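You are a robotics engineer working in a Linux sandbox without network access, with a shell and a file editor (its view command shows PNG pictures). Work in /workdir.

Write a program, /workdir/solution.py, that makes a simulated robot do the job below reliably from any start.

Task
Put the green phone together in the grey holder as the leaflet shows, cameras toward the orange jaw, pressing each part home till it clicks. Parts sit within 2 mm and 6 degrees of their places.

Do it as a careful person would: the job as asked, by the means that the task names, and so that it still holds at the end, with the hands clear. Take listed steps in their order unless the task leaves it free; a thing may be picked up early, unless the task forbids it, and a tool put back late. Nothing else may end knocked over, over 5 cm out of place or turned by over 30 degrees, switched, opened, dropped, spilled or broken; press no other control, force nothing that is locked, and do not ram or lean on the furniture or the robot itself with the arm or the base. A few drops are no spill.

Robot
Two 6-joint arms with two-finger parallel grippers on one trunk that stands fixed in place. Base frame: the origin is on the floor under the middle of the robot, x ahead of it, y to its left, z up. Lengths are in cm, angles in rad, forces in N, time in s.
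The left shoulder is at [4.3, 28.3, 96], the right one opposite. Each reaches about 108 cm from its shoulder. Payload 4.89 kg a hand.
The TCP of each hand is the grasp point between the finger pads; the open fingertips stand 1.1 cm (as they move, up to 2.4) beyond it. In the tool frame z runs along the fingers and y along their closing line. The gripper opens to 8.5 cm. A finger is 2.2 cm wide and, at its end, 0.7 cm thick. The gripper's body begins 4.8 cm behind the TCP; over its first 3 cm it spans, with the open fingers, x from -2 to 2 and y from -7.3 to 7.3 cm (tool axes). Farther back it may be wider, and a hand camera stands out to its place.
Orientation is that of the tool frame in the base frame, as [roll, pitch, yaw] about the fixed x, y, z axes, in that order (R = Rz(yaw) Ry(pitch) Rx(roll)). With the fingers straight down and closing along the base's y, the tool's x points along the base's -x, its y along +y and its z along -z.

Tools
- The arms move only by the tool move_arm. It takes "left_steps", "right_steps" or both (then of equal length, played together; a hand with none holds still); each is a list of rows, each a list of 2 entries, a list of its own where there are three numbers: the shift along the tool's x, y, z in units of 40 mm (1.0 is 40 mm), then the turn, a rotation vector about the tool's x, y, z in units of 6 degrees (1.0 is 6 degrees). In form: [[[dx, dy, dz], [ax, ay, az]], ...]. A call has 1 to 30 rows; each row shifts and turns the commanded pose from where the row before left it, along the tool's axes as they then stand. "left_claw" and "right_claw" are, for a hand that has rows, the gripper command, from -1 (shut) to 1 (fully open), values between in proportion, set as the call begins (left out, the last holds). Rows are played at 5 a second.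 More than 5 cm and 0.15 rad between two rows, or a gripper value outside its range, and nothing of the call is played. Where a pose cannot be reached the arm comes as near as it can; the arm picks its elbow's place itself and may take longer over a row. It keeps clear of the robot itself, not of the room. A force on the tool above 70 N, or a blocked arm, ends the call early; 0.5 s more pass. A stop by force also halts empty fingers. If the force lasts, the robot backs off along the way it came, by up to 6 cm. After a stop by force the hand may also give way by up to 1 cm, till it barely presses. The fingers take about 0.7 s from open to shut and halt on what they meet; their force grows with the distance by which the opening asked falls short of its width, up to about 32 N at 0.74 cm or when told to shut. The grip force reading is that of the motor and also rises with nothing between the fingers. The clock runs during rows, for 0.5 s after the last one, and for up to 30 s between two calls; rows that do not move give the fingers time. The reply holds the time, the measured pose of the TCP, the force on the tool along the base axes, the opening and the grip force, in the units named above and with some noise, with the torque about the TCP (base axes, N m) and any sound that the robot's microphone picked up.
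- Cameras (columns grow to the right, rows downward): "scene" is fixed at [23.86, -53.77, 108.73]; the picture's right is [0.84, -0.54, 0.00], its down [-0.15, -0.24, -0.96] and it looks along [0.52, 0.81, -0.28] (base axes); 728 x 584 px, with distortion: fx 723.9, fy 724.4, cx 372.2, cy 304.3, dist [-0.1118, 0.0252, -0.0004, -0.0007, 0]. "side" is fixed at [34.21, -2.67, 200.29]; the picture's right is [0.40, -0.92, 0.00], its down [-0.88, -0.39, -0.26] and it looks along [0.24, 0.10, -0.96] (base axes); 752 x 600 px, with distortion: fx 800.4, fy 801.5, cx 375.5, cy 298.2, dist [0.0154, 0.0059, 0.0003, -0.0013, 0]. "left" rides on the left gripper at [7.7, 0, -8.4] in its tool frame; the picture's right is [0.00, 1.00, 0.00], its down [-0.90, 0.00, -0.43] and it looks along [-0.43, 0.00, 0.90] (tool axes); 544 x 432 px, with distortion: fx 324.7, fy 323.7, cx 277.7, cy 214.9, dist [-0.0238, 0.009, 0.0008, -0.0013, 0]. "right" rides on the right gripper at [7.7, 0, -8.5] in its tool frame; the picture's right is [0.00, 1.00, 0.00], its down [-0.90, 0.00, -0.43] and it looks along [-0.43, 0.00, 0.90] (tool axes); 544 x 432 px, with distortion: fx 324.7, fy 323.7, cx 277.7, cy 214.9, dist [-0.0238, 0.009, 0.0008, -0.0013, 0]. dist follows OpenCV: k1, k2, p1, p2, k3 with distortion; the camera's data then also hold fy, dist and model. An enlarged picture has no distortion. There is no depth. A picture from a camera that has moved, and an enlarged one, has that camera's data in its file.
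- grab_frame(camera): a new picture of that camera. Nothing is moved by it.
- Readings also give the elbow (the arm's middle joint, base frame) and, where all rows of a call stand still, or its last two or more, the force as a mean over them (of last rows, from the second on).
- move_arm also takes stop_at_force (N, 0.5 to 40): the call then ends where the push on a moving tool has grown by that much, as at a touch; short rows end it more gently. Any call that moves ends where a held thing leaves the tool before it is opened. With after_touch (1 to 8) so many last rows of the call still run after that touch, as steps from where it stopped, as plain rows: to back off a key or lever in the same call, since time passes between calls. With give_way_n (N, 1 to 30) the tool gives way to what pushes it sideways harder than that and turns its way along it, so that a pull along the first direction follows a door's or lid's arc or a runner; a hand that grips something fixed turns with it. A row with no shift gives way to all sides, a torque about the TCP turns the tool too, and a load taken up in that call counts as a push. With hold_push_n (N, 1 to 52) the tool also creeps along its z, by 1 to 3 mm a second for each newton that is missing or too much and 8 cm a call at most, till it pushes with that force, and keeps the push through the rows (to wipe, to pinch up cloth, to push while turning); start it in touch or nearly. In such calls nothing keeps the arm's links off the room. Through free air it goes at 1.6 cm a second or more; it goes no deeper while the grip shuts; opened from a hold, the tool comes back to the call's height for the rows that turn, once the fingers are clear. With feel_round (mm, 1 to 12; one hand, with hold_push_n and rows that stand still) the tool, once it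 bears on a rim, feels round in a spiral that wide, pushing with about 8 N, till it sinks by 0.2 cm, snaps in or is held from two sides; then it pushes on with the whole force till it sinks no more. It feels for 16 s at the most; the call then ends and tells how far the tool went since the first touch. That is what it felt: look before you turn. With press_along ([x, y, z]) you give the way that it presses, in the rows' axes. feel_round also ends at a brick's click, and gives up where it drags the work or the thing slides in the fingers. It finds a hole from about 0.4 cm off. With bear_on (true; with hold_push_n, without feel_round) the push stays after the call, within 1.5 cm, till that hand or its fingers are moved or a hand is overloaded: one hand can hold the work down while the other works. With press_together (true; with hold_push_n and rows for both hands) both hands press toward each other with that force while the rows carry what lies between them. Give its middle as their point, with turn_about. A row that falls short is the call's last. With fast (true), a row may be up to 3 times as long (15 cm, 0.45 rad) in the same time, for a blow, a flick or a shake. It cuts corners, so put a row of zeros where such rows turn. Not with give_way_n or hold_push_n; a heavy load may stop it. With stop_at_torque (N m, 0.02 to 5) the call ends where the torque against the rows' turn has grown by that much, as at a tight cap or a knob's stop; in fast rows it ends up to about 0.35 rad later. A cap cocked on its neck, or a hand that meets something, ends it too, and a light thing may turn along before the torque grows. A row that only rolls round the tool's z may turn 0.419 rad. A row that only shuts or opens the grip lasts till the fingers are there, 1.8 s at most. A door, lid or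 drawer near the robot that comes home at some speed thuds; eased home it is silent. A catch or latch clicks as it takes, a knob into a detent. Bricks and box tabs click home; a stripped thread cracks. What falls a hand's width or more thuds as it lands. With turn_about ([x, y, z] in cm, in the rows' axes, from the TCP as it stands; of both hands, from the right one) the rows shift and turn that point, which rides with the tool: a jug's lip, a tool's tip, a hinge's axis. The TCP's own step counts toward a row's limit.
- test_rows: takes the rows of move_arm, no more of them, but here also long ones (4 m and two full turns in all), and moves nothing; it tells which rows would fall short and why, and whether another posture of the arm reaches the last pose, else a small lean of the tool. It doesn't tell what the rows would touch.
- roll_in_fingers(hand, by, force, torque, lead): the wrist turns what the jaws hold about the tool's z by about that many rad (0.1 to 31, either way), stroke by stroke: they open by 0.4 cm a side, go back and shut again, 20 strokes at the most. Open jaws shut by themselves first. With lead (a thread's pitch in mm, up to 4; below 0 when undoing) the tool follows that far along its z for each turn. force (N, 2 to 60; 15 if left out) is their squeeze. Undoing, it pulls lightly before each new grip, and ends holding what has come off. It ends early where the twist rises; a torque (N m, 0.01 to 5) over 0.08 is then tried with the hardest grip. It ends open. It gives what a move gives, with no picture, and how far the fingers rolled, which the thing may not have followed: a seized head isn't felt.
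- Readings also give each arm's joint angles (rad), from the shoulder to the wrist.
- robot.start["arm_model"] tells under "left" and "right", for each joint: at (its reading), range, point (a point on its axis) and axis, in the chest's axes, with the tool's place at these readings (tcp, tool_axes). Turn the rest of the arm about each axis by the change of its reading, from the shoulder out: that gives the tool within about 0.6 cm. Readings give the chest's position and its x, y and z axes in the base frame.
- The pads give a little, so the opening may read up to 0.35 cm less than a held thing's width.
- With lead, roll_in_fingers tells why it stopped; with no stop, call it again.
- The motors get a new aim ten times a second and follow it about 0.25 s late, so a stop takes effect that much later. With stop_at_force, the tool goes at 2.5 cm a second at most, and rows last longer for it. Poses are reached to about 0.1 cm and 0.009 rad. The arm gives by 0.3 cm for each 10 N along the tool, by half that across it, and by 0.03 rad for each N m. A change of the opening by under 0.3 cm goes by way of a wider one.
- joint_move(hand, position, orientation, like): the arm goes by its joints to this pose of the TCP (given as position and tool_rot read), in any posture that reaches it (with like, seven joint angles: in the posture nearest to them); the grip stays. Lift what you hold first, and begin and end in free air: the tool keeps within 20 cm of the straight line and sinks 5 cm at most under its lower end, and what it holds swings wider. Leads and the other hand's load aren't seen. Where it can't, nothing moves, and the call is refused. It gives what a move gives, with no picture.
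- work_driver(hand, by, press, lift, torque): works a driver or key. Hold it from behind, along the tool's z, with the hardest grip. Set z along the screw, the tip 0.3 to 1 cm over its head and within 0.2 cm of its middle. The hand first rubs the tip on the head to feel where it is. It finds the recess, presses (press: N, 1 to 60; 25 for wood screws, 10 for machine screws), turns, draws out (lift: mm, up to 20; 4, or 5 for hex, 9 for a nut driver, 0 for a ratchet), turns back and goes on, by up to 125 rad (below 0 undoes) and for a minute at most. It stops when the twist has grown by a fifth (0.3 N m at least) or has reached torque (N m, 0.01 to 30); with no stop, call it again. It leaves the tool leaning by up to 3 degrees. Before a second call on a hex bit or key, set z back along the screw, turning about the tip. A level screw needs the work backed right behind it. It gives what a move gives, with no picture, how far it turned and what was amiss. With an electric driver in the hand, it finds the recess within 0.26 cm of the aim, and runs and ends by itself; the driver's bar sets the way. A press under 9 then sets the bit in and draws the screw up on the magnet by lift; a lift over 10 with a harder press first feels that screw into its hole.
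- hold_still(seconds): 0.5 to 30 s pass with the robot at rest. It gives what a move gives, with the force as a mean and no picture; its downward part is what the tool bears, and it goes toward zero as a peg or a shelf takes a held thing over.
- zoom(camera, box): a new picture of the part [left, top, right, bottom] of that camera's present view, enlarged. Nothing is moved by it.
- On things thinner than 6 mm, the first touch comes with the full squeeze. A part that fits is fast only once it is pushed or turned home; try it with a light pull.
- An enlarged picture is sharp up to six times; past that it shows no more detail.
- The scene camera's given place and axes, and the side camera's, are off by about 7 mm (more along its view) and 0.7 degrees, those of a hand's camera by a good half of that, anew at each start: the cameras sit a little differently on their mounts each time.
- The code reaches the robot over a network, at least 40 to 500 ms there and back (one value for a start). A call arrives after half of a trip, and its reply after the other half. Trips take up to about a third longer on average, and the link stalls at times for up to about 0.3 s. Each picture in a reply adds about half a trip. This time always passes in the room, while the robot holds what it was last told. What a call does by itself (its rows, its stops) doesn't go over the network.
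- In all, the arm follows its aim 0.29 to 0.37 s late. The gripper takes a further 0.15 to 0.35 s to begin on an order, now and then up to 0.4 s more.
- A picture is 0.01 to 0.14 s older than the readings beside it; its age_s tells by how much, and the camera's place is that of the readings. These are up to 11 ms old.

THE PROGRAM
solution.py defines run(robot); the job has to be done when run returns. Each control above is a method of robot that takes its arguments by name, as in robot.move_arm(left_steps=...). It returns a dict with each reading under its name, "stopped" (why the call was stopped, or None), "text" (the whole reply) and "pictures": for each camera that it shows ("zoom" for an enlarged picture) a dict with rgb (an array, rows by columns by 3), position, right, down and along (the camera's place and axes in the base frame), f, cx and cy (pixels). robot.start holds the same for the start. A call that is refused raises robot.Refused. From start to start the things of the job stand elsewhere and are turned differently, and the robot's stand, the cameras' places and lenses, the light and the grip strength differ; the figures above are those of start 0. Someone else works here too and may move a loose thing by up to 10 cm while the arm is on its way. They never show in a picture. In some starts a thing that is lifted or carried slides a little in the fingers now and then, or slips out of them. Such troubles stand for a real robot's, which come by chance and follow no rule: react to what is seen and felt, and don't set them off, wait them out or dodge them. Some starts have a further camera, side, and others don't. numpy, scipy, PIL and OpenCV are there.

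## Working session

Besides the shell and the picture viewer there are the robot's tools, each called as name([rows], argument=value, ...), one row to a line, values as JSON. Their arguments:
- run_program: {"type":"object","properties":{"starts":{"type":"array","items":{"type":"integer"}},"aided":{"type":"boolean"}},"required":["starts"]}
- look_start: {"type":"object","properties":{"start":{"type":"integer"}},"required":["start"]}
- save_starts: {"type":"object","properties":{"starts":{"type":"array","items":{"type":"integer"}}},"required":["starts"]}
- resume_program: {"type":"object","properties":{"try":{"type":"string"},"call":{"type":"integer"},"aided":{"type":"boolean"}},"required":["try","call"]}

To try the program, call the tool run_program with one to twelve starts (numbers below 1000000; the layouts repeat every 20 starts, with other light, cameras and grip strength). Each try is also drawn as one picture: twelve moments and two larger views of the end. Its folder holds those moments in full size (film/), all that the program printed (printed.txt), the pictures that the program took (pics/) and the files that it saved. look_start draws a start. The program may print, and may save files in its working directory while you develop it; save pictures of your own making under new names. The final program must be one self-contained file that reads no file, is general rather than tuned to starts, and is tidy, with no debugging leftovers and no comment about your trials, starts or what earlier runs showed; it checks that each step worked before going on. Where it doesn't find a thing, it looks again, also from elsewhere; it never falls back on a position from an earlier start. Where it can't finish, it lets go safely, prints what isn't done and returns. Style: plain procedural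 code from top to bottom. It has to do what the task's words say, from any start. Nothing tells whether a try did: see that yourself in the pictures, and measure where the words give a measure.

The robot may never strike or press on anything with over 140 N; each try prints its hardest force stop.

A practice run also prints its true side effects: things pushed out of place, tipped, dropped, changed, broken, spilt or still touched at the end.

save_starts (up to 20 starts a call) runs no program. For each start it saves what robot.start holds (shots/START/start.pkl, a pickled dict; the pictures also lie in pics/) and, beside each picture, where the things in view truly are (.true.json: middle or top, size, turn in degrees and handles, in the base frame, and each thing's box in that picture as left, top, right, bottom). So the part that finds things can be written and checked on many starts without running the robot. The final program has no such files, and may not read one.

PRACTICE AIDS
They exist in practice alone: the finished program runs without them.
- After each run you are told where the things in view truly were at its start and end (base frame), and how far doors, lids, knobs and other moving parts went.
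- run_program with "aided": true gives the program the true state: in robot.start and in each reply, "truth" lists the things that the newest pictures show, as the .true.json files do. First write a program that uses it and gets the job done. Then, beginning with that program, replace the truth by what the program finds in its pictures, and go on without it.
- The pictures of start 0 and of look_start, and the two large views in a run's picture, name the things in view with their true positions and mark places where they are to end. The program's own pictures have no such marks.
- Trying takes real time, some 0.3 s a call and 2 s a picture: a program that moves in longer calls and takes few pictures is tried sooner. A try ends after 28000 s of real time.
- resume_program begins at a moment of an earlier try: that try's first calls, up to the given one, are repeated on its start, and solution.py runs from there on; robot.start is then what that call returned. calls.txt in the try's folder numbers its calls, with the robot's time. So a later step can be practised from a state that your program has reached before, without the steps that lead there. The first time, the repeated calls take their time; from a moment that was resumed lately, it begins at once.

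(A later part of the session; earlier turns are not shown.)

```bash
cd /workdir; ls; wc -l src/*; cat src/a_head.py src/c_pose.py src/d_move.py src/e_see.py src/z_debug.py
```

```text
an3.py
an3b.py
an4.py
an5.py
an6.py
ba1.py
ba2.py
core1.py
dev.py
exp1.py
exp10.py
exp11.py
exp12.py
exp13.py
exp2.py
exp3.py
exp4.py
exp5.py
exp6.py
exp7.py
exp8.py
exp9.py
find1.py
fit1.py
fit2.py
fit3.py
gen_models.py
lib0.py
lib1.py
lib2.py
m_lit.py
models0.py
models1.py
mont.py
my
offl.py
pics
reach.py
reach2.py
runs
shapes_io.py
shots
solution.py
src
start0
t_cal.py
t_cal2.py
vis0.py
vis2.py
   16 src/a_head.py
  143 src/b_shape.py
   40 src/c_pose.py
   72 src/d_move.py
   39 src/e_see.py
  248 src/f_find.py
   10 src/z_debug.py
  568 total
"""Puts the green phone together in the grey holder.

Every thing is known by its shape, a list of coloured blocks and discs in its own axes: u along the
phone toward the orange jaw, v to the left, z up from its foot. A thing is found roughly by matching
its sketch against a picture, and exactly by fitting its edges in close pictures of the hand cameras.
Poses are 4 x 4 matrices in the base frame; lengths are in cm.
"""
import cv2
import numpy as np
from numpy.linalg import inv, norm
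from scipy import fft
from scipy.optimize import least_squares
from scipy.spatial.transform import Rotation
import pickle, time, traceback #D
np.set_printoptions(suppress=True, linewidth=200, precision=3) #D
LOG = [] #D


# ---------------------------------------------------------------- poses

def placed(position=(0, 0, 0), yaw=0.0, pitch=0.0, roll=0.0):
    pose = np.eye(4)
    pose[:3, :3] = Rotation.from_euler('xyz', [roll, pitch, yaw], degrees=True).as_matrix()
    pose[:3, 3] = position
    return pose


def shifted(pose, shift):
    """The pose moved along the base axes."""
    pose = pose.copy()
    pose[:3, 3] += shift
    return pose


def lifted(pose, height):
    return shifted(pose, [0, 0, height])


def nudged(pose, change):
    """The pose shifted by change[:3] and turned by change[3:], both in its own axes."""
    step = np.eye(4)
    step[:3, :3] = cv2.Rodrigues(np.array(change[3:6], float))[0]
    step[:3, 3] = change[:3]
    return pose @ step


def apply(pose, points):
    return np.asarray(points, float) @ pose[:3, :3].T + pose[:3, 3]


def yaw_of(pose):
    return np.degrees(np.arctan2(pose[1, 0], pose[0, 0]))


def tilt_of(pose):
    return np.degrees(np.arccos(min(pose[2, 2], 1)))


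# ---------------------------------------------------------------- moving

DOWN = np.diag([-1.0, 1.0, -1.0, 1.0])
HALF_FINGER = 1.1
WIDE_OPEN = 8.5
ARM_STRETCH = 80.7


def tip(opening):
    """How far the fingertips stand beyond the TCP."""
    return 2.43 - 5.7 * (1 - np.sqrt(1 - ((opening - 1.16) / 11.4) ** 2))


def make_hand(robot, side):
    arm = robot.start['arm_model'][side]
    joints, across = np.array(arm['point']), np.array(arm['axis'][1])
    hand = dict(robot=robot, side=side, sign=1 if side == 'left' else -1, mount=np.zeros(6),
                shoulder=robot.start['chest position'] + joints[0] @ robot.start['chest axes'],
                wrist_aside=abs((joints[6] - joints[0]) @ across),
                wrist_link=norm(np.cross(joints[6] - joints[5], arm['axis'][6])),
                wrist_back=abs((arm['tcp'] - joints[5]) @ arm['axis'][6]))
    take_readings(hand, robot.start)
    hand['aim'] = hand['pose'].copy()
    return hand


def take_readings(hand, reply):
    side = hand['side']
    roll, pitch, yaw = np.degrees(reply[side + '_tool_rot'])
    hand['pose'] = placed(reply[side + '_position'], yaw, pitch, roll)
    hand['opening'] = reply[side + '_opening']
    hand['reply'] = reply #D


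def reaches(hand, tool):
    """Whether the arm gets to this pose of the tool with its elbow still a little bent."""
    wrist = apply(tool, [0, 0, -hand['wrist_back']]) - hand['shoulder']
    bearing = np.arctan2(wrist[1], wrist[0]) + hand['sign'] * np.arcsin(hand['wrist_aside'] / norm(wrist[:2]))
    across = np.array([-np.sin(bearing), np.cos(bearing), 0])
    link = np.cross(tool[:3, 2], across)
    return norm(wrist - across * (wrist @ across) - hand['wrist_link'] * link / norm(link)) < ARM_STRETCH


def move(hand, goal, opening=None, stride=4.0, still=0, **options):
    """A straight move. Rows count from the pose last commanded, so the hand keeps track of that."""
    start, side = hand['aim'], hand['side']
    shift = goal[:3, 3] - start[:3, 3]
    turn = Rotation.from_matrix(start[:3, :3].T @ goal[:3, :3]).as_rotvec()
    count = int(np.clip(np.ceil(max(norm(shift) / stride, norm(turn) / 0.14)), 1, 30 - still))
    rows = [[(shift @ nudged(start, np.r_[0, 0, 0, turn * i / count])[:3, :3] / count / 4).tolist(),
             (np.degrees(turn) / count / 6).tolist()] for i in range(count)]
    options[side + '_steps'] = rows + [[[0, 0, 0], [0, 0, 0]]] * still
    if opening is not None:
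        options[side + '_claw'] = float(np.clip(opening / 4.26 - 1, -1, 1))
    reply = hand['robot'].move_arm(**options)
    take_readings(hand, reply)
    miss = hand['pose'][:3, 3] - goal[:3, 3]
    askew = norm(hand['pose'][:3, :3] - goal[:3, :3]) > 0.02
    if askew or reply['stopped'] or norm(miss) > 0.6:
        hand['aim'] = shifted(goal, miss) if not askew else hand['pose'].copy()
    else:
        hand['aim'] = shifted(goal, 0.7 * miss)
    say(hand, goal, miss, options) #D
    return reply


def park(hand):
    home = placed([52, 40 * hand['sign'], 100]) @ DOWN
    if norm(hand['pose'][:3, 3] - home[:3, 3]) > 1:
        move(hand, home)


# ---------------------------------------------------------------- pictures

CAMERA = placed([7.7, 0, -8.45], yaw=90, roll=-25.5)
PICTURE = np.array([544, 432])


def snap(hand, point, size):
    """An enlarged picture, about size cm high, round this point."""
    lens = hand['robot'].start['pictures'][hand['side']]
    ray = apply(inv(hand['pose'] @ CAMERA), point)
    extent = PICTURE * np.clip(size * lens['f'] / ray[2] / PICTURE[1], 0.17, 0.995)
    middle = [lens['cx'], lens['cy']] + lens['f'] * ray[:2] / ray[2]
    corner = np.clip(middle - extent / 2, 0, PICTURE - extent)
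    box = [int(edge) for edge in np.r_[corner, corner + extent]]
    picture = hand['robot'].zoom(camera=hand['side'], box=box)['pictures']['zoom']
    given = hand['pose'] @ CAMERA
    given[:3, :3] = Rotation.from_matrix(np.c_[picture['right'], picture['down'], picture['along']]).as_matrix()
    view = dict(rgb=picture['rgb'], f=picture['f'], centre=np.array([picture['cx'], picture['cy']]),
                given=given, camera=nudged(given, hand['mount']), tool=hand['pose'], opening=hand['opening'])
    view['side'] = hand['side']; view['index'] = len(LOG); view['position'] = picture['position']; LOG.append(view) #D
    return view


def viewpoint(hand, point, size, floor, aside=0.0, yaw=0.0, roll=0.0, least_lean=0):
    """A pose of the tool that shows the point clear of the fingers, leaning as little as the reach allows."""
    distance = max(14.5, 1.45 * size)
    for lean in range(least_lean, 46, 2):
        for back in range(30):
            slant = np.radians(29) - np.arctan(size / 2 / (distance + back))
            seen_at = CAMERA[:3, 3] + (distance + back) * np.array([-np.sin(slant), 0, np.cos(slant)])
            tool = (placed(point, pitch=-lean) @ placed(roll=roll) @ placed(yaw=yaw) @ DOWN
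                    @ placed([0, aside, 0] - seen_at))
            if apply(tool, [[x, y, 2.4] for x in (-1.1, 1.1) for y in (-4, 4)])[:, 2].min() > floor:
                break
        if reaches(hand, tool):
            return tool
    return None


def say(hand, goal, miss, options): #D
    r = hand['reply']; s = hand['side'] #D
    extra = [l for l in r['text'].split('\n') if not l.startswith(tuple(a + b for a in ('left', 'right') for b in ('_position', '_tool_rot', '_wrist_force', '_mean force', '_ft_torque', '_opening', '_grasp_force', '_joint angles', '_elbow', ' joints allow')) + ('time:', 'chest position', 'chest axes'))] #D
    CALLS.append('%3d %s t %.1f n %d at %s miss %s rot %s F %s w %s %s q4 %.2f %s' % (len(CALLS) + len(LOG) + 1, s[0], r['time'], len(options[s + '_steps']), hand['pose'][:3, 3].round(2), miss.round(2), (1000 * Rotation.from_matrix(hand['pose'][:3, :3] @ goal[:3, :3].T).as_rotvec()).round(), r.get(s + '_mean force', r[s + '_wrist_force']), hand['opening'], r[s + '_grasp_force'], r[s + '_joint angles'][3], ' | '.join(e[:18] if e.startswith('stopped in') and 'as much' in e else e for e in extra)[:300])) #D
CALLS = [] #D
def dump(): #D
    for v in LOG: v['jpg'] = cv2.imencode('.png', v.pop('rgb'))[1]; v.pop('image', None) #D
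    pickle.dump(LOG, open('log.pkl', 'wb')); open('moves.txt', 'w').write('\n'.join(CALLS) + '\n') #D
```

```bash
cd /workdir; cat src/b_shape.py src/f_find.py
```

```text
# ---------------------------------------------------------------- shapes

BLACK = (46, 45, 44)
INK = (28, 27, 26)
SILVER = (185, 182, 172)
GREY = (120, 116, 108)
STEEL = (92, 92, 92)
FLOOR = (160, 150, 135)
WHITE = (225, 215, 200)
GOLD = (205, 155, 40)
ORANGE = (220, 110, 30)
YELLOW = (225, 180, 35)
BEIGE = (175, 160, 125)
BOARD_GREEN = (42, 92, 52)
BOARD_BLUE = (35, 65, 115)
LENS_BLUE = (55, 85, 150)
SHELL_GREEN = (55, 125, 72)
HIDDEN = (-1, -1, -1)
BRIGHT = 118


def block(u0, u1, v0, v1, z0, z1, colour):
    return [u0, v0, z0, u1, v1, z1, 0, *colour]


def body(half_u, half_v, z, colour):
    return block(-half_u, half_u, -half_v, half_v, 0, z, colour)


def patch(u0, u1, v0, v1, z, colour):
    return block(u0, u1, v0, v1, z - 0.002, z, colour)


def disc(u, v, radius, z, colour):
    return [u - radius, v - radius, z - 0.002, u + radius, v + radius, z, 1, *colour]


SHAPES = {
    'holder': np.array([
        body(9.299, 4.202, 0.514, STEEL),
        block(-6.551, 6.551, -1.978, 1.978, 0.514, 1.976, BLACK),
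        block(6.539, 7.446, -3.511, 3.511, 0.514, 2.087, ORANGE),
        block(6.679, 7.446, -3.511, 3.511, 2.087, 2.26, ORANGE),
        block(5.309, 6.539, 2.936, 3.511, 0.514, 2.087, ORANGE),
        block(5.309, 6.539, 3.108, 3.511, 2.087, 2.26, ORANGE),
        block(5.309, 6.539, -3.511, -2.936, 0.514, 2.087, ORANGE),
        block(5.309, 6.539, -3.511, -3.108, 2.087, 2.26, ORANGE),
        block(-7.446, -6.539, -3.511, 3.511, 0.514, 2.087, WHITE),
        block(-7.446, -6.679, -3.511, 3.511, 2.087, 2.26, WHITE),
        block(-6.539, -5.309, 2.936, 3.511, 0.514, 2.087, WHITE),
        block(-6.539, -5.309, 3.108, 3.511, 2.087, 2.26, WHITE),
        block(-6.539, -5.309, -3.511, -2.936, 0.514, 2.087, WHITE),
        block(-6.539, -5.309, -3.511, -3.108, 2.087, 2.26, WHITE)]),
    'frame': np.array([
        body(6.486, 2.898, 0.329, BLACK),
        patch(-6.217, 6.245, -2.635, 2.626, 0.33, FLOOR),
        patch(-3.294, 1.915, 0.795, 1.602, 0.334, WHITE),
        patch(-3.294, 1.914, -1.606, -0.8, 0.334, WHITE),
        patch(6.229, 6.499, -2.617, 2.613, 0.362, BLACK),
        block(-6.35, -6.218, -2.639, 2.635, 0.329, 0.514, BLACK),
        block(1.01, 6.285, 2.629, 2.752, 0.329, 0.524, BLACK),
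        block(1.014, 6.265, -2.753, -2.636, 0.329, 0.538, BLACK),
        block(-6.234, -2.387, 2.624, 2.752, 0.329, 0.513, BLACK),
        block(-6.226, -2.379, -2.757, -2.634, 0.329, 0.529, BLACK),
        block(2.344, 2.489, -2.649, 2.579, 0.329, 0.445, BLACK),
        block(-3.859, -3.717, -2.621, 2.594, 0.329, 0.437, BLACK),
        block(2.499, 6.234, 0.878, 1.018, 0.329, 0.455, BLACK),
        block(4.498, 4.636, 0.884, 2.586, 0.329, 0.461, BLACK),
        block(5.178, 5.321, -2.632, 0.985, 0.329, 0.454, BLACK),
        block(-5.042, -4.898, -0.43, 2.582, 0.329, 0.435, BLACK),
        block(-6.222, -3.855, -0.541, -0.402, 0.329, 0.454, BLACK),
        block(1.014, 2.346, 2.293, 2.493, 0.329, 0.443, BLACK),
        block(1.013, 2.357, -2.493, -2.296, 0.329, 0.418, BLACK),
        block(-3.75, -2.383, 2.294, 2.493, 0.329, 0.469, BLACK),
        block(-3.74, -2.381, -2.492, -2.297, 0.329, 0.426, BLACK),
        block(2.521, 3.162, 1.046, 2.603, 0.329, 0.459, BLACK),
        block(5.3, 6.23, -2.616, -1.002, 0.329, 0.457, BLACK),
        block(-4.94, -3.86, -0.487, 0.6, 0.329, 0.445, BLACK)]),
    'main board': np.array([
        body(1.308, 1.719, 0.189, BOARD_GREEN),
        block(-0.513, 1.157, -0.298, 1.57, 0.189, 0.309, SILVER),
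        block(0.106, 1.11, -1.519, -0.501, 0.189, 0.311, BLACK),
        block(-0.697, -0.135, -1.321, -0.601, 0.189, 0.301, BLACK),
        block(-1.194, -0.916, 0.724, 1.518, 0.189, 0.308, GOLD),
        block(-1.194, -0.916, -1.098, -0.304, 0.189, 0.308, GOLD)]),
    'earpiece': np.array([
        body(0.423, 0.901, 0.388, BLACK),
        patch(-0.313, 0.306, -0.404, 0.784, 0.429, GREY),
        patch(0.068, 0.287, -0.827, -0.511, 0.43, GOLD),
        patch(-0.294, -0.076, -0.827, -0.511, 0.43, GOLD)]),
    'main camera': np.array([
        body(0.766, 0.763, 0.498, SILVER),
        disc(-0.001, 0.079, 0.613, 0.537, BLACK),
        patch(-0.674, 0.674, -0.766, -0.589, 0.528, ORANGE)]),
    'wide camera': np.array([
        body(0.628, 0.768, 0.412, BLACK),
        disc(-0.002, 0.079, 0.469, 0.484, LENS_BLUE),
        disc(-0.001, 0.079, 0.254, 0.494, INK),
        patch(-0.537, 0.529, -0.763, -0.594, 0.464, ORANGE)]),
    'usb board': np.array([
        body(0.552, 1.48, 0.145, BOARD_BLUE),
        block(0.154, 0.455, 0.484, 1.382, 0.145, 0.305, GOLD),
        block(-0.448, -0.025, 0.788, 1.373, 0.145, 0.33, BLACK),
        block(-0.5, 0.195, -1.42, -0.556, 0.145, 0.228, SILVER)]),
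    'vibration motor': np.array([
        body(0.473, 0.976, 0.361, SILVER),
        patch(-0.441, 0.394, -0.942, -0.482, 0.401, ORANGE),
        disc(-0.271, -0.102, 0.058, 0.4, BLACK),
        disc(-0.271, 0.7, 0.058, 0.399, BLACK),
        disc(0.25, -0.102, 0.058, 0.4, BLACK),
        disc(0.251, 0.7, 0.058, 0.399, BLACK)]),
    'loudspeaker': np.array([
        body(1.137, 1.005, 0.416, BLACK),
        patch(-0.95, 0.34, -0.811, 0.807, 0.472, BEIGE),
        patch(0.594, 0.944, 0.354, 0.647, 0.482, GOLD),
        patch(0.593, 0.943, -0.098, 0.196, 0.485, GOLD),
        patch(-0.848, 0.244, -0.671, -0.603, 0.484, BLACK),
        patch(-0.849, 0.244, -0.491, -0.422, 0.485, BLACK),
        patch(-0.849, 0.245, -0.311, -0.242, 0.484, BLACK),
        patch(-0.849, 0.244, -0.13, -0.061, 0.484, BLACK),
        patch(-0.849, 0.244, 0.05, 0.119, 0.483, BLACK),
        patch(-0.849, 0.244, 0.231, 0.3, 0.484, BLACK),
        patch(-0.849, 0.244, 0.411, 0.48, 0.484, BLACK),
        patch(-0.849, 0.244, 0.592, 0.661, 0.484, BLACK)]),
    'battery': np.array([
        body(2.998, 2.254, 0.423, YELLOW),
        patch(-2.654, 2.132, -1.901, 1.905, 0.453, WHITE),
        patch(2.354, 2.914, -2.154, 2.156, 0.451, BLACK),
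        patch(2.411, 2.844, -0.703, -0.298, 0.462, GOLD),
        patch(2.409, 2.843, -1.303, -0.898, 0.465, GOLD),
        patch(2.409, 2.843, -1.903, -1.498, 0.465, GOLD)]),
    'board cover': np.array([
        body(1.305, 1.723, 0.166, SILVER),
        patch(-1.168, 1.156, 0.824, 1.574, 0.203, BLACK)]),
    'port cover': np.array([
        body(0.547, 1.48, 0.187, SILVER),
        patch(-0.409, 0.401, 0.583, 1.331, 0.219, BLACK)]),
    'back shell': np.array([
        body(6.498, 2.897, 0.662, SHELL_GREEN),
        patch(2.907, 6.22, 0.952, 2.652, 0.703, INK)]),
}


def project(view, points):
    rays = apply(inv(view['camera']), points)
    return view['centre'] + view['f'] * rays[..., :2] / rays[..., 2:]


def fingers(view):
    """The hand's own fingers, as a shape that hides things, with its pose."""
    half, end, solids = view['opening'] / 2, tip(view['opening']), []
    for sign in (1, -1):
        for x, inner, outer, back, front in ((1.15, -0.03, 0.75, 3.8, -0.03), (0.9, 0.5, 1.5, 6, 0.4), (2, 0.1, 4, 9, 3.6)):
            solids.append(block(-x, x, *sorted((sign * (half + inner), sign * (half + outer))),
                                end - back, end - front, HIDDEN))
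    return np.array(solids), view['tool']


def cast(view, pixels, scene):
    """What these pixels should show: the depth, the colour, and which solid of which thing."""
    rays = np.c_[(pixels - view['centre']) / view['f'], np.ones(len(pixels))]
    rows = np.arange(len(pixels))
    depth, colour, owner = np.full(len(rows), np.inf), np.full((len(rows), 3), np.nan), np.full((len(rows), 2), -1)
    for thing, (solids, pose) in enumerate(scene):
        camera = inv(pose) @ view['camera']
        eye, way = camera[:3, 3], rays @ camera[:3, :3].T + 1e-12
        low, high = (solids[:, :3] - eye) / way[:, None], (solids[:, 3:6] - eye) / way[:, None]
        near = np.minimum(low, high)
        enter = near.max(2)
        hit = (enter <= np.maximum(low, high).min(2)) & (enter > 0)
        for j in np.flatnonzero(solids[:, 6]):
            off_middle = eye[:2] + enter[:, j, None] * way[:, :2] - (solids[j, :2] + solids[j, 3:5]) / 2
            hit[:, j] &= norm(off_middle, axis=1) < (solids[j, 3] - solids[j, 0]) / 2
        enter[~hit] = np.inf
        first = enter.argmin(1)
        closer = enter[rows, first] < depth
        shade = np.where(near[rows, first].argmax(1) == 2, 1.0, 0.55)
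        depth[closer] = enter[rows, first][closer]
        colour[closer] = (solids[first, 7:] * shade[:, None])[closer]
        owner[closer] = np.c_[np.full(len(rows), thing), first][closer]
    return depth, colour, owner


# ---------------------------------------------------------------- fitting a shape's edges

def outline(solids, spacing):
    """Points along the level edges: their solid, their place in it as fractions, the edge's direction.

    The sides of bright solids mirror what is round them, so only their upper edges count."""
    found = []
    for j, solid in enumerate(solids):
        size = solid[3:6] - solid[:3]
        if solid[6]:
            for angle in np.linspace(0, 2 * np.pi, int(np.pi * size[0] / spacing) + 4, endpoint=False):
                found.append([j, (1 + np.cos(angle)) / 2, (1 + np.sin(angle)) / 2, 1, -np.sin(angle), np.cos(angle), 0])
            continue
        for level in (1, 0) if size[2] > 0.05 and solid[7:].max() < BRIGHT else (1,):
            for axis in (0, 1):
                count = round(size[axis] / spacing)
                for part in (np.arange(count) + 1) / (count + 1):
                    for side in (0, 1):
                        found.append([j, *((side, part) if axis else (part, side)), level, 1 - axis, axis, 0])
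    found = np.array(found)
    return found[:, 0].astype(int), found[:, 1:4], found[:, 4:]


def match_edges(view, solids, pose, others, reach):
    """For each edge point that should be visible, the nearest fitting edge within reach (cm) in the picture."""
    scale = view['f'] / apply(inv(view['camera']), pose[:3, 3])[2]
    reach = max(2, round(reach * scale))
    solid, fraction, along = outline(solids, 6 / scale)
    points = solids[solid, :3] + fraction * (solids[solid, 3:6] - solids[solid, :3])
    pixels = project(view, apply(pose, points))
    along = project(view, apply(pose, points + 0.01 * along)) - pixels
    along /= norm(along, axis=1)[:, None]
    across = along[:, ::-1] * [1, -1]
    depth = apply(inv(view['camera']) @ pose, points)[:, 2]

    scene = [(solids, pose), fingers(view)] + others
    sides = [cast(view, pixels + step * across, scene) for step in (0.6, -0.6)]
    own = [(owner[:, 0] == 0) & (owner[:, 1] == solid) & (abs(far - depth) < 0.06 + 3 / scale) for far, _, owner in sides]
    clear = [(far > depth - 0.3) & ~(colour[:, 0] < 0) for far, colour, _ in sides]
    step = sides[0][1] - sides[1][1]
    unknown = np.isnan(step[:, 0])
    contrast = norm(np.nan_to_num(step), axis=1)
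    shows = ((own[0] != own[1]) | (own[0] & (solids[solid, 7:].max(1) >= BRIGHT))) & clear[0] & clear[1]
    shows &= (unknown | (contrast > 35)) & ((pixels > 4) & (pixels < PICTURE - 5)).all(1)
    if not shows.any():
        return None
    points, pixels, along, across, step, unknown, contrast = (
        a[shows] for a in (points, pixels, along, across, step, unknown, contrast))

    image = cv2.GaussianBlur(view['rgb'].astype(np.float32), (0, 0), 0.9)
    offsets = np.arange(-reach - 1.5, reach + 1.6, 0.5)
    profile = 0
    for slide in (-1.5, 0, 1.5):
        at = (pixels[:, None] + offsets[:, None] * across[:, None] + slide * along[:, None]).astype(np.float32)
        profile = profile + cv2.remap(image, at, None, cv2.INTER_LINEAR, borderMode=cv2.BORDER_REPLICATE) / 3
    slope = (profile[:, 4:] - profile[:, :-4]) / 2
    expected = np.nan_to_num(step) / np.maximum(contrast, 1)[:, None]
    strength = np.where(unknown[:, None], norm(slope, axis=2), (slope * expected[:, None]).sum(2))
    peak = (strength[:, 1:-1] >= strength[:, :-2]) & (strength[:, 1:-1] > strength[:, 2:])
    offsets = offsets[3:-3]
    best = (np.sqrt(np.maximum(strength[:, 1:-1], 0)) * peak * np.exp(-0.5 * (offsets / reach) ** 2)).argmax(1)
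    rows = np.arange(len(best))
    before, top, after = (strength[rows, best + k] for k in range(3))
    offset = offsets[best] + 0.25 * (before - after) / np.minimum(before - 2 * top + after, -1e-6)
    found = peak[rows, best] & (top > 2.5)
    return dict(points=points, across=across, offset=np.where(found, offset, np.inf), softness=max(0.6, reach / 4),
                solid=solid[shows], fraction=fraction[shows], pixels=pixels, #D
                marked=~unknown)


def edge_slopes(view, pose, edges):
    """How the edge points move across their edges, in pixels, when the thing or the camera is nudged."""
    relative = inv(view['camera']) @ pose
    rays = apply(relative, edges['points'])
    pull = np.c_[edges['across'], -(edges['across'] * rays[:, :2]).sum(1) / rays[:, 2]] * view['f'] / rays[:, 2:]
    own = pull @ relative[:3, :3]
    return np.c_[own, np.cross(edges['points'], own)], -np.c_[pull, np.cross(rays, pull)]


def fit(views, solids, guess, doubt, reach, others=(), mount=None):
    """The pose at which the shape's edges lie on those of the pictures, and the share of them that do.

    doubt: how far the guess may be off, in cm and rad along its own axes. With a hand's mount given,
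    the camera's place on the hand is fitted too, and the mount is changed to it."""
    cameras = [view['camera'] for view in views]
    doubt = np.r_[doubt, np.repeat([0.4, 0.01], 3) * (mount is not None), np.full(3 * len(views), 0.013)]
    state = np.zeros(len(doubt))
    reaches_tried = [reach, 0.7 * reach, 0.45 * reach, 0.25 * reach, 0.12 * reach, 0, 0]
    for attempt, reach in enumerate(reaches_tried):
        change = state * doubt
        pose = nudged(guess, change[:6])
        slopes, offsets, softness, marked = [], [], [], []
        for i, view in enumerate(views):
            own = slice(12 + 3 * i, 15 + 3 * i)
            view = dict(view, camera=nudged(cameras[i], change[6:12] + np.r_[change[own], 0, 0, 0]))
            edges = match_edges(view, solids, pose, list(others), reach)
            views[i]['edges'] = edges #D
            if edges is None:
                return guess, 0.0
            slope = np.zeros((len(edges['offset']), len(doubt)))
            slope[:, :6], slope[:, 6:12] = edge_slopes(view, pose, edges)
            slope[:, own] = slope[:, 6:9]
            slopes.append(slope * doubt)
            offsets.append(edges['offset'])
            softness.append(np.full(len(slope), edges['softness']))
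            marked.append(edges['marked'])
        if attempt == len(reaches_tried) - 1:
            break
        slopes, offsets, softness = np.vstack(slopes), np.concatenate(offsets), np.concatenate(softness)
        found = np.isfinite(offsets)
        slopes, offsets, softness, step = slopes[found], offsets[found], softness[found], np.zeros(len(doubt))
        for _ in range(12):
            weight = 0.25 / (softness ** 2 + (slopes @ step - offsets) ** 2)
            step = np.linalg.solve(slopes.T @ (slopes * weight[:, None]) + np.eye(len(doubt)),
                                   slopes.T @ (weight * offsets) - state)
        state += step
    if mount is not None:
        mount += change[6:12]
    shares = [np.mean(abs(offset[chosen]) < 1.2) for offset, mark in zip(offsets, marked)
              for chosen in (mark, np.ones_like(mark)) if chosen.sum() > 10]
    return pose, min(shares, default=0.0)


# ---------------------------------------------------------------- matching a shape's sketch

def steps_of(rgb):
    """The picture's changes of colour along both of its axes, evened out in strength."""
    image = np.log(cv2.GaussianBlur(rgb.astype(np.float32), (0, 0), 0.8) + 25)
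    dx, dy = cv2.Sobel(image, -1, 1, 0) / 8, cv2.Sobel(image, -1, 0, 1) / 8
    strength = np.sqrt((dx ** 2 + dy ** 2).sum(2, keepdims=True) + 0.06 ** 2)
    return dx / strength, dy / strength


def sketch(solids, yaw, slant, scale, side):
    """The shape as it looks in a picture flattened onto the level of its top, and the pixels it covers."""
    image, mask = np.zeros((3 * side, 3 * side, 3), np.uint8), np.zeros((3 * side, 3 * side), np.uint8)
    circle = np.exp(1j * np.linspace(0, 2 * np.pi, 20))
    for solid in solids[np.argsort(solids[:, 5], kind='stable')]:
        corners = solid[[[0, 1], [3, 1], [3, 4], [0, 4]]]
        if solid[6]:
            corners = corners.mean(0) + np.c_[circle.real, circle.imag] * (solid[3] - solid[0]) / 2
        corners = corners @ placed(yaw=yaw)[:2, :2].T
        foot, top = (np.int32(48 * (scale * (corners + slant * (z - solids[:, 5].max()))[:, ::-1] + side / 2) - 8)
                     for z in solid[[2, 5]])
        hull = cv2.convexHull(np.r_[foot, top])
        cv2.fillConvexPoly(mask, hull, 255, shift=4)
        cv2.fillConvexPoly(image, hull, (0.7 * solid[7:]).tolist(), shift=4)
        cv2.fillConvexPoly(image, top, solid[7:].tolist(), shift=4)
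    image, mask = (cv2.resize(a, (side, side), interpolation=cv2.INTER_AREA) for a in (image, mask))
    return image, mask.astype(np.float32) / 255


def candidates(view, solids, middle, radius, yaws, count=1):
    """The likeliest poses of the shape, upright, within radius of middle and at its height, each with its score."""
    top, length = solids[:, 5].max(), 2 * np.hypot(*solids[0, 3:5])
    ray = middle - view['camera'][:3, 3]
    sharpness = view['f'] / norm(ray)
    scale = min(np.clip(60 / length, 4, 22), sharpness)
    side = int(scale * (length + 2 * top) + 6) | 1
    half = int(radius * scale) + side // 2
    x, y = np.meshgrid(*(at + np.arange(-half, half + 1) / scale for at in middle[:2]), indexing='ij')
    pixels = project(view, np.dstack([x, y, np.full_like(x, middle[2] + top)])).astype(np.float32)
    flat = cv2.remap(cv2.GaussianBlur(view['rgb'], (0, 0), 0.4 * sharpness / scale), pixels, None, cv2.INTER_LINEAR,
                     borderMode=cv2.BORDER_REPLICATE)
    dx, dy = steps_of(flat)
    layers = np.dstack([dx, dy, (dx ** 2 - dy ** 2).sum(2), (2 * dx * dy).sum(2), (dx ** 2 + dy ** 2).sum(2)])
    layers *= ((pixels > 0) & (pixels < PICTURE - 1)).all(2, keepdims=True)
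    padded = (fft.next_fast_len(len(x), real=True),) * 2
    spectrum = fft.rfft2(layers, padded, axes=(0, 1))
    span = len(x) - side + 1
    best, best_yaw = np.full((span, span), -1.0), np.zeros((span, span))
    for yaw in yaws:
        image, mask = sketch(solids, yaw, -ray[:2] / ray[2], scale, side)
        dx, dy = steps_of(image)
        busy, inner = (dx ** 2 + dy ** 2).sum(2), cv2.erode(mask, np.ones((3, 3))) ** 4
        pattern = np.dstack([dx, dy]) * inner[..., None] / (busy * inner).sum()
        rx, ry = (cv2.Sobel(cv2.GaussianBlur(mask, (0, 0), 0.8), -1, *order) for order in ((1, 0), (0, 1)))
        rim = np.dstack([rx ** 2 - ry ** 2, 2 * rx * ry]) / (np.hypot(rx, ry)[..., None] + 1e-6) / np.hypot(rx, ry).sum()
        plain = inner * (1 - cv2.dilate(busy, np.ones((3, 3)))) ** 2
        template = np.dstack([0.6 * pattern, 0.4 * rim, -0.3 * plain / (plain.sum() + 10)]).astype(np.float32)
        score = fft.irfft2((spectrum * fft.rfft2(template, padded, axes=(0, 1)).conj()).sum(2), padded)[:span, :span]
        best_yaw[score > best] = yaw
        best = np.maximum(best, score)
    peaks = np.argwhere(best == cv2.dilate(best, np.ones((side // 2, side // 2))))
    peaks = peaks[np.argsort(-best[tuple(peaks.T)])[:count]]
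    return [(best[i, j], placed([x[i + side // 2, 0], y[0, j + side // 2], middle[2]], best_yaw[i, j])) for i, j in peaks]


def line_up(views, solids, guess, radius, yaws, mount=None):
    """A first pose from where the sketch matches in each picture; a mount given is changed to suit it too."""
    matches = [candidates(view, solids, guess[:3, 3], radius, yaws)[0][1] for view in views]
    top = [0, 0, solids[:, 5].max()]
    pixels = [project(view, apply(match, top)) for view, match in zip(views, matches)]
    doubt = np.r_[3, 3, 1, np.repeat([0.4, 0.01], 3) * (mount is not None)]

    def misses(state):
        change = state * doubt
        point = matches[0][:3, 3] + top + change[:3]
        return np.r_[state, np.ravel([(project(dict(view, camera=nudged(view['camera'], change[3:])), point) - pixel) / 2
                                      for view, pixel in zip(views, pixels)])]

    change = least_squares(misses, np.zeros(9)).x * doubt
    if mount is not None:
        mount += change[3:]
    yaw = np.angle(sum(match[0, 0] + 1j * match[1, 0] for match in matches), deg=True)
    return placed(matches[0][:3, 3] + change[:3], yaw)
```

```bash
cd /workdir; cat dev.py t_cal.py exp13.py; cat t_cal2.py; cat mont.py
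```

```text
import sys, glob, os
from mont import mont
def source(parts='a_head b_shape c_pose d_move e_see f_find g_work'):
    return ''.join(open(f'/workdir/src/{p}.py').read() for p in parts.split() if os.path.exists(f'/workdir/src/{p}.py'))
exec(source())
def load(run):
    L = pickle.load(open(f'/workdir/runs/{run}/log.pkl', 'rb'))
    for v in L:
        if 'jpg' in v: v['rgb'] = cv2.imdecode(v.pop('jpg'), 1)
    return L
from dev import *
RUNS=[f'017_start{s}' for s in (36,39,37,29,24,32)]
def recam(vs, mount):
    for v in vs: v['camera']=nudged(v['given'],mount)
def show(v, scale=1):
    im=cv2.resize(v['rgb'][:,:,::-1],None,fx=scale,fy=scale,interpolation=cv2.INTER_CUBIC).copy(); m=v.get('edges')
    if m:
        for q,e in zip(m['pixels'],abs(m['offset'])): cv2.circle(im,tuple(int(round(16*((a+.5)*scale-.5))) for a in q),16,(0,255,0) if e<.6 else (0,255,255) if e<1.2 else (0,0,255),-1,cv2.LINE_AA,4)
    return im
if __name__=='__main__':
  for run in RUNS:
    L=load(run)
    for side in ('left','right'):
        t=time.time()
        V=[v for v in L if v['side']==side]
        c=candidates(V[0],SHAPES['holder'],np.array([80,5,74.]),25,range(0,360,6),2); H=c[0][1]
        vs=[v for v in V if v['tag'].startswith('holder')]
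        H=candidates(vs[0],SHAPES['holder'],H[:3,3],2,yaw_of(H)+np.arange(-6,7,2))[0][1]
        m=np.zeros(6); H,q=fit(vs[:4],SHAPES['holder'],H,[1,1,1,0,0,.05],.6,mount=m); recam(V,m); m1=m.copy()
        H,q2=fit(vs,SHAPES['holder'],H,[1,1,1,0,0,.05],.15,mount=m); recam(V,m)
        print(run,side,[round(a[0],2) for a in c],H[:3,3],round(yaw_of(H),2),round(q,2),round(q2,2),m1[:3],m[:3],m[3:]*1e3,round(time.time()-t,1))
        if side=='left':
            fs=[v for v in V if v['tag']=='bare phone frame']; T=placed([*fs[0]['truth']['centre'][:2],75.2],fs[0]['truth']['yaw']+90)
            m2=m.copy(); T,q=fit(fs,SHAPES['frame'],T,[1,1,1,0,0,.05],.2,mount=m2); print('    frame',T[:3,3],round(q,2),m2[:3],m2[3:]*1e3)
  mont([show(v) for v in vs[:3]+vs[4:7]+fs[:3]],'my/t.png',3)
HOLD={0:(70,10),1:(70,0),2:(80,5),3:(80,0),4:(70,-5),5:(85,-5),6:(80,0),7:(80,0),8:(80,5),9:(75,15),10:(75,10),11:(75,15),12:(75,10),13:(70,10),14:(85,-5),15:(80,0),16:(90,-5),17:(85,5),18:(75,15),19:(85,10)}
FR={0:(70.7,23.8),1:(68.1,12),2:(77.2,19.6),3:(80.7,10.9),4:(70.5,6.8),5:(84.3,5.4),6:(79.7,9),7:(80.5,11.8),8:(77.8,17.5),9:(75.7,27.7),10:(72.4,22.2),11:(75.4,27.6),12:(75.5,21.8),13:(67,21.9),14:(82.6,6.5),15:(80.6,11),16:(89.6,5.1),17:(85.5,16.8),18:(73.5,28),19:(85.5,21.8)}
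def look(hand, point, size, tag, opening=None, truth=None, **kw):
    T = viewpoint(hand, point, size, 78.3, **kw)
    if T is None: print('unreachable', tag, hand['side'], kw); return
    move(hand, T, opening, still=2); v = snap(hand, point, size); v['tag'] = tag; v['truth'] = truth; v['kw'] = kw; v['size'] = size
def run(robot):
    t0 = time.time()
    L, R = make_hand(robot, 'left'), make_hand(robot, 'right')
    T = {t['name']: t for t in robot.start['truth']}
    F = np.array(T['bare phone frame']['centre']); n = min(FR, key=lambda k: norm(F[:2] - FR[k])); H = np.array([*HOLD[n], 75.5])
    print('layout', n, {k: L[k] for k in ('shoulder', 'wrist_aside', 'wrist_link', 'wrist_back')})
    for hand, other in ((L, R), (R, L)):
        park(other)
        look(hand, [80, 5, 74], 38, 'lookout', 8.5)
        for kw in (dict(), dict(yaw=70), dict(yaw=-70), dict(least_lean=30)):
            look(hand, H, 20, 'holder', truth=H, **kw)
        for kw in (dict(roll=22), dict(roll=-22), dict(yaw=-80), dict(), dict(least_lean=34), dict(yaw=80)):
            look(hand, H + [-5, 0, 0], 10, 'holder end', truth=H, **kw)
        if hand is L:
            look(hand, H + [-1, 20, -1], 28, 'large mat', truth=T)
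            for kw in (dict(aside=3), dict(aside=-3), dict(yaw=70), dict(yaw=-70), dict(least_lean=30), dict(roll=22)):
                look(hand, F, 15, 'bare phone frame', truth=T['bare phone frame'], **kw)
            for name, size in (('slim battery', 8.5), ('green back shell', 15.5)):
                if name in T:
                    for a in (3, -3): look(hand, T[name]['centre'], size, name, truth=T[name], aside=a)
        else:
            look(hand, H + [-4, -16, -1], 24, 'small mat', truth=T)
            for name in ['main board', 'loudspeaker', 'main camera', 'vibration motor', 'usb board', 'earpiece', 'wide camera', 'board cover', 'port cover']:
                if name in T:
                    for a in (3, -3): look(hand, T[name]['centre'], 4.5, name, T[name]['size'][0] + 1, truth=T[name], aside=a)
    print('real', time.time() - t0)
    dump()
from t_cal import *
hands=pickle.load(open('my/hands.pkl','rb'))
for h in hands[:12]:
    out=[]
    for t in h['things']:
        vs=t['views']; n=t['name']
        if n in('holder','frame'):
            for sub in ((range(10),(0,1,2,3,4,5),(1,2,3,4,5,7)) if n=='holder' else (range(6),(0,2,3,4,5))):
                w=[vs[i] for i in sub]; m=h['mount'].copy(); recam(w,m)
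                T,q=fit(w,SHAPES[n],t['pose'],[1,1,1,0,0,.05],.05,mount=m)
                P=apply(inv(CAMERA),[0,0,3]); e=apply(CAMERA@nudged(np.eye(4),m),P)-apply(CAMERA@nudged(np.eye(4),h['mount']),P)
                print(h['run'],h['side'],n,len(w),T[:3,3],round(q,2),'err at grip',e)
        else:
            recam(vs,h['mount']); T,q=fit(vs,SHAPES[n],t['pose'],[1,1,1,.1,.1,.1],.05); d=inv(t['pose'])@T
            T1,q1=fit(vs[:1],SHAPES[n],t['pose'],[1,1,1,.1,.1,.1],.05); d1=inv(t['pose'])@T1
            out.append('%s %s %.1f q%.2f | %s %.1f'%(n[:7],d[:3,3].round(2),tilt_of(d),q,d1[:3,3].round(2),tilt_of(d1)))
    print('   '+'\n   '.join(out))
import sys, cv2, numpy as np, glob
def mont(files, out, cols=3, size=(544,432), rot=False):
    ims=[]
    for f in files:
        im=cv2.imread(f) if isinstance(f,str) else f
        if rot: im=im[::-1,::-1]
        im=cv2.resize(im,size,interpolation=cv2.INTER_AREA if im.shape[1]>size[0] else cv2.INTER_CUBIC).copy()
        if isinstance(f,str): cv2.putText(im,f.split('/')[-1][:-4],(4,14),0,0.5,(0,0,255),1)
        ims.append(im)
    while len(ims)%cols: ims.append(np.zeros_like(ims[0]))
    cv2.imwrite(out,np.vstack([np.hstack(ims[i:i+cols]) for i in range(0,len(ims),cols)]))
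if __name__=='__main__':
    mont(sys.argv[4:],sys.argv[1],int(sys.argv[2]),(int(sys.argv[3]),int(int(sys.argv[3])*432/544)))
```

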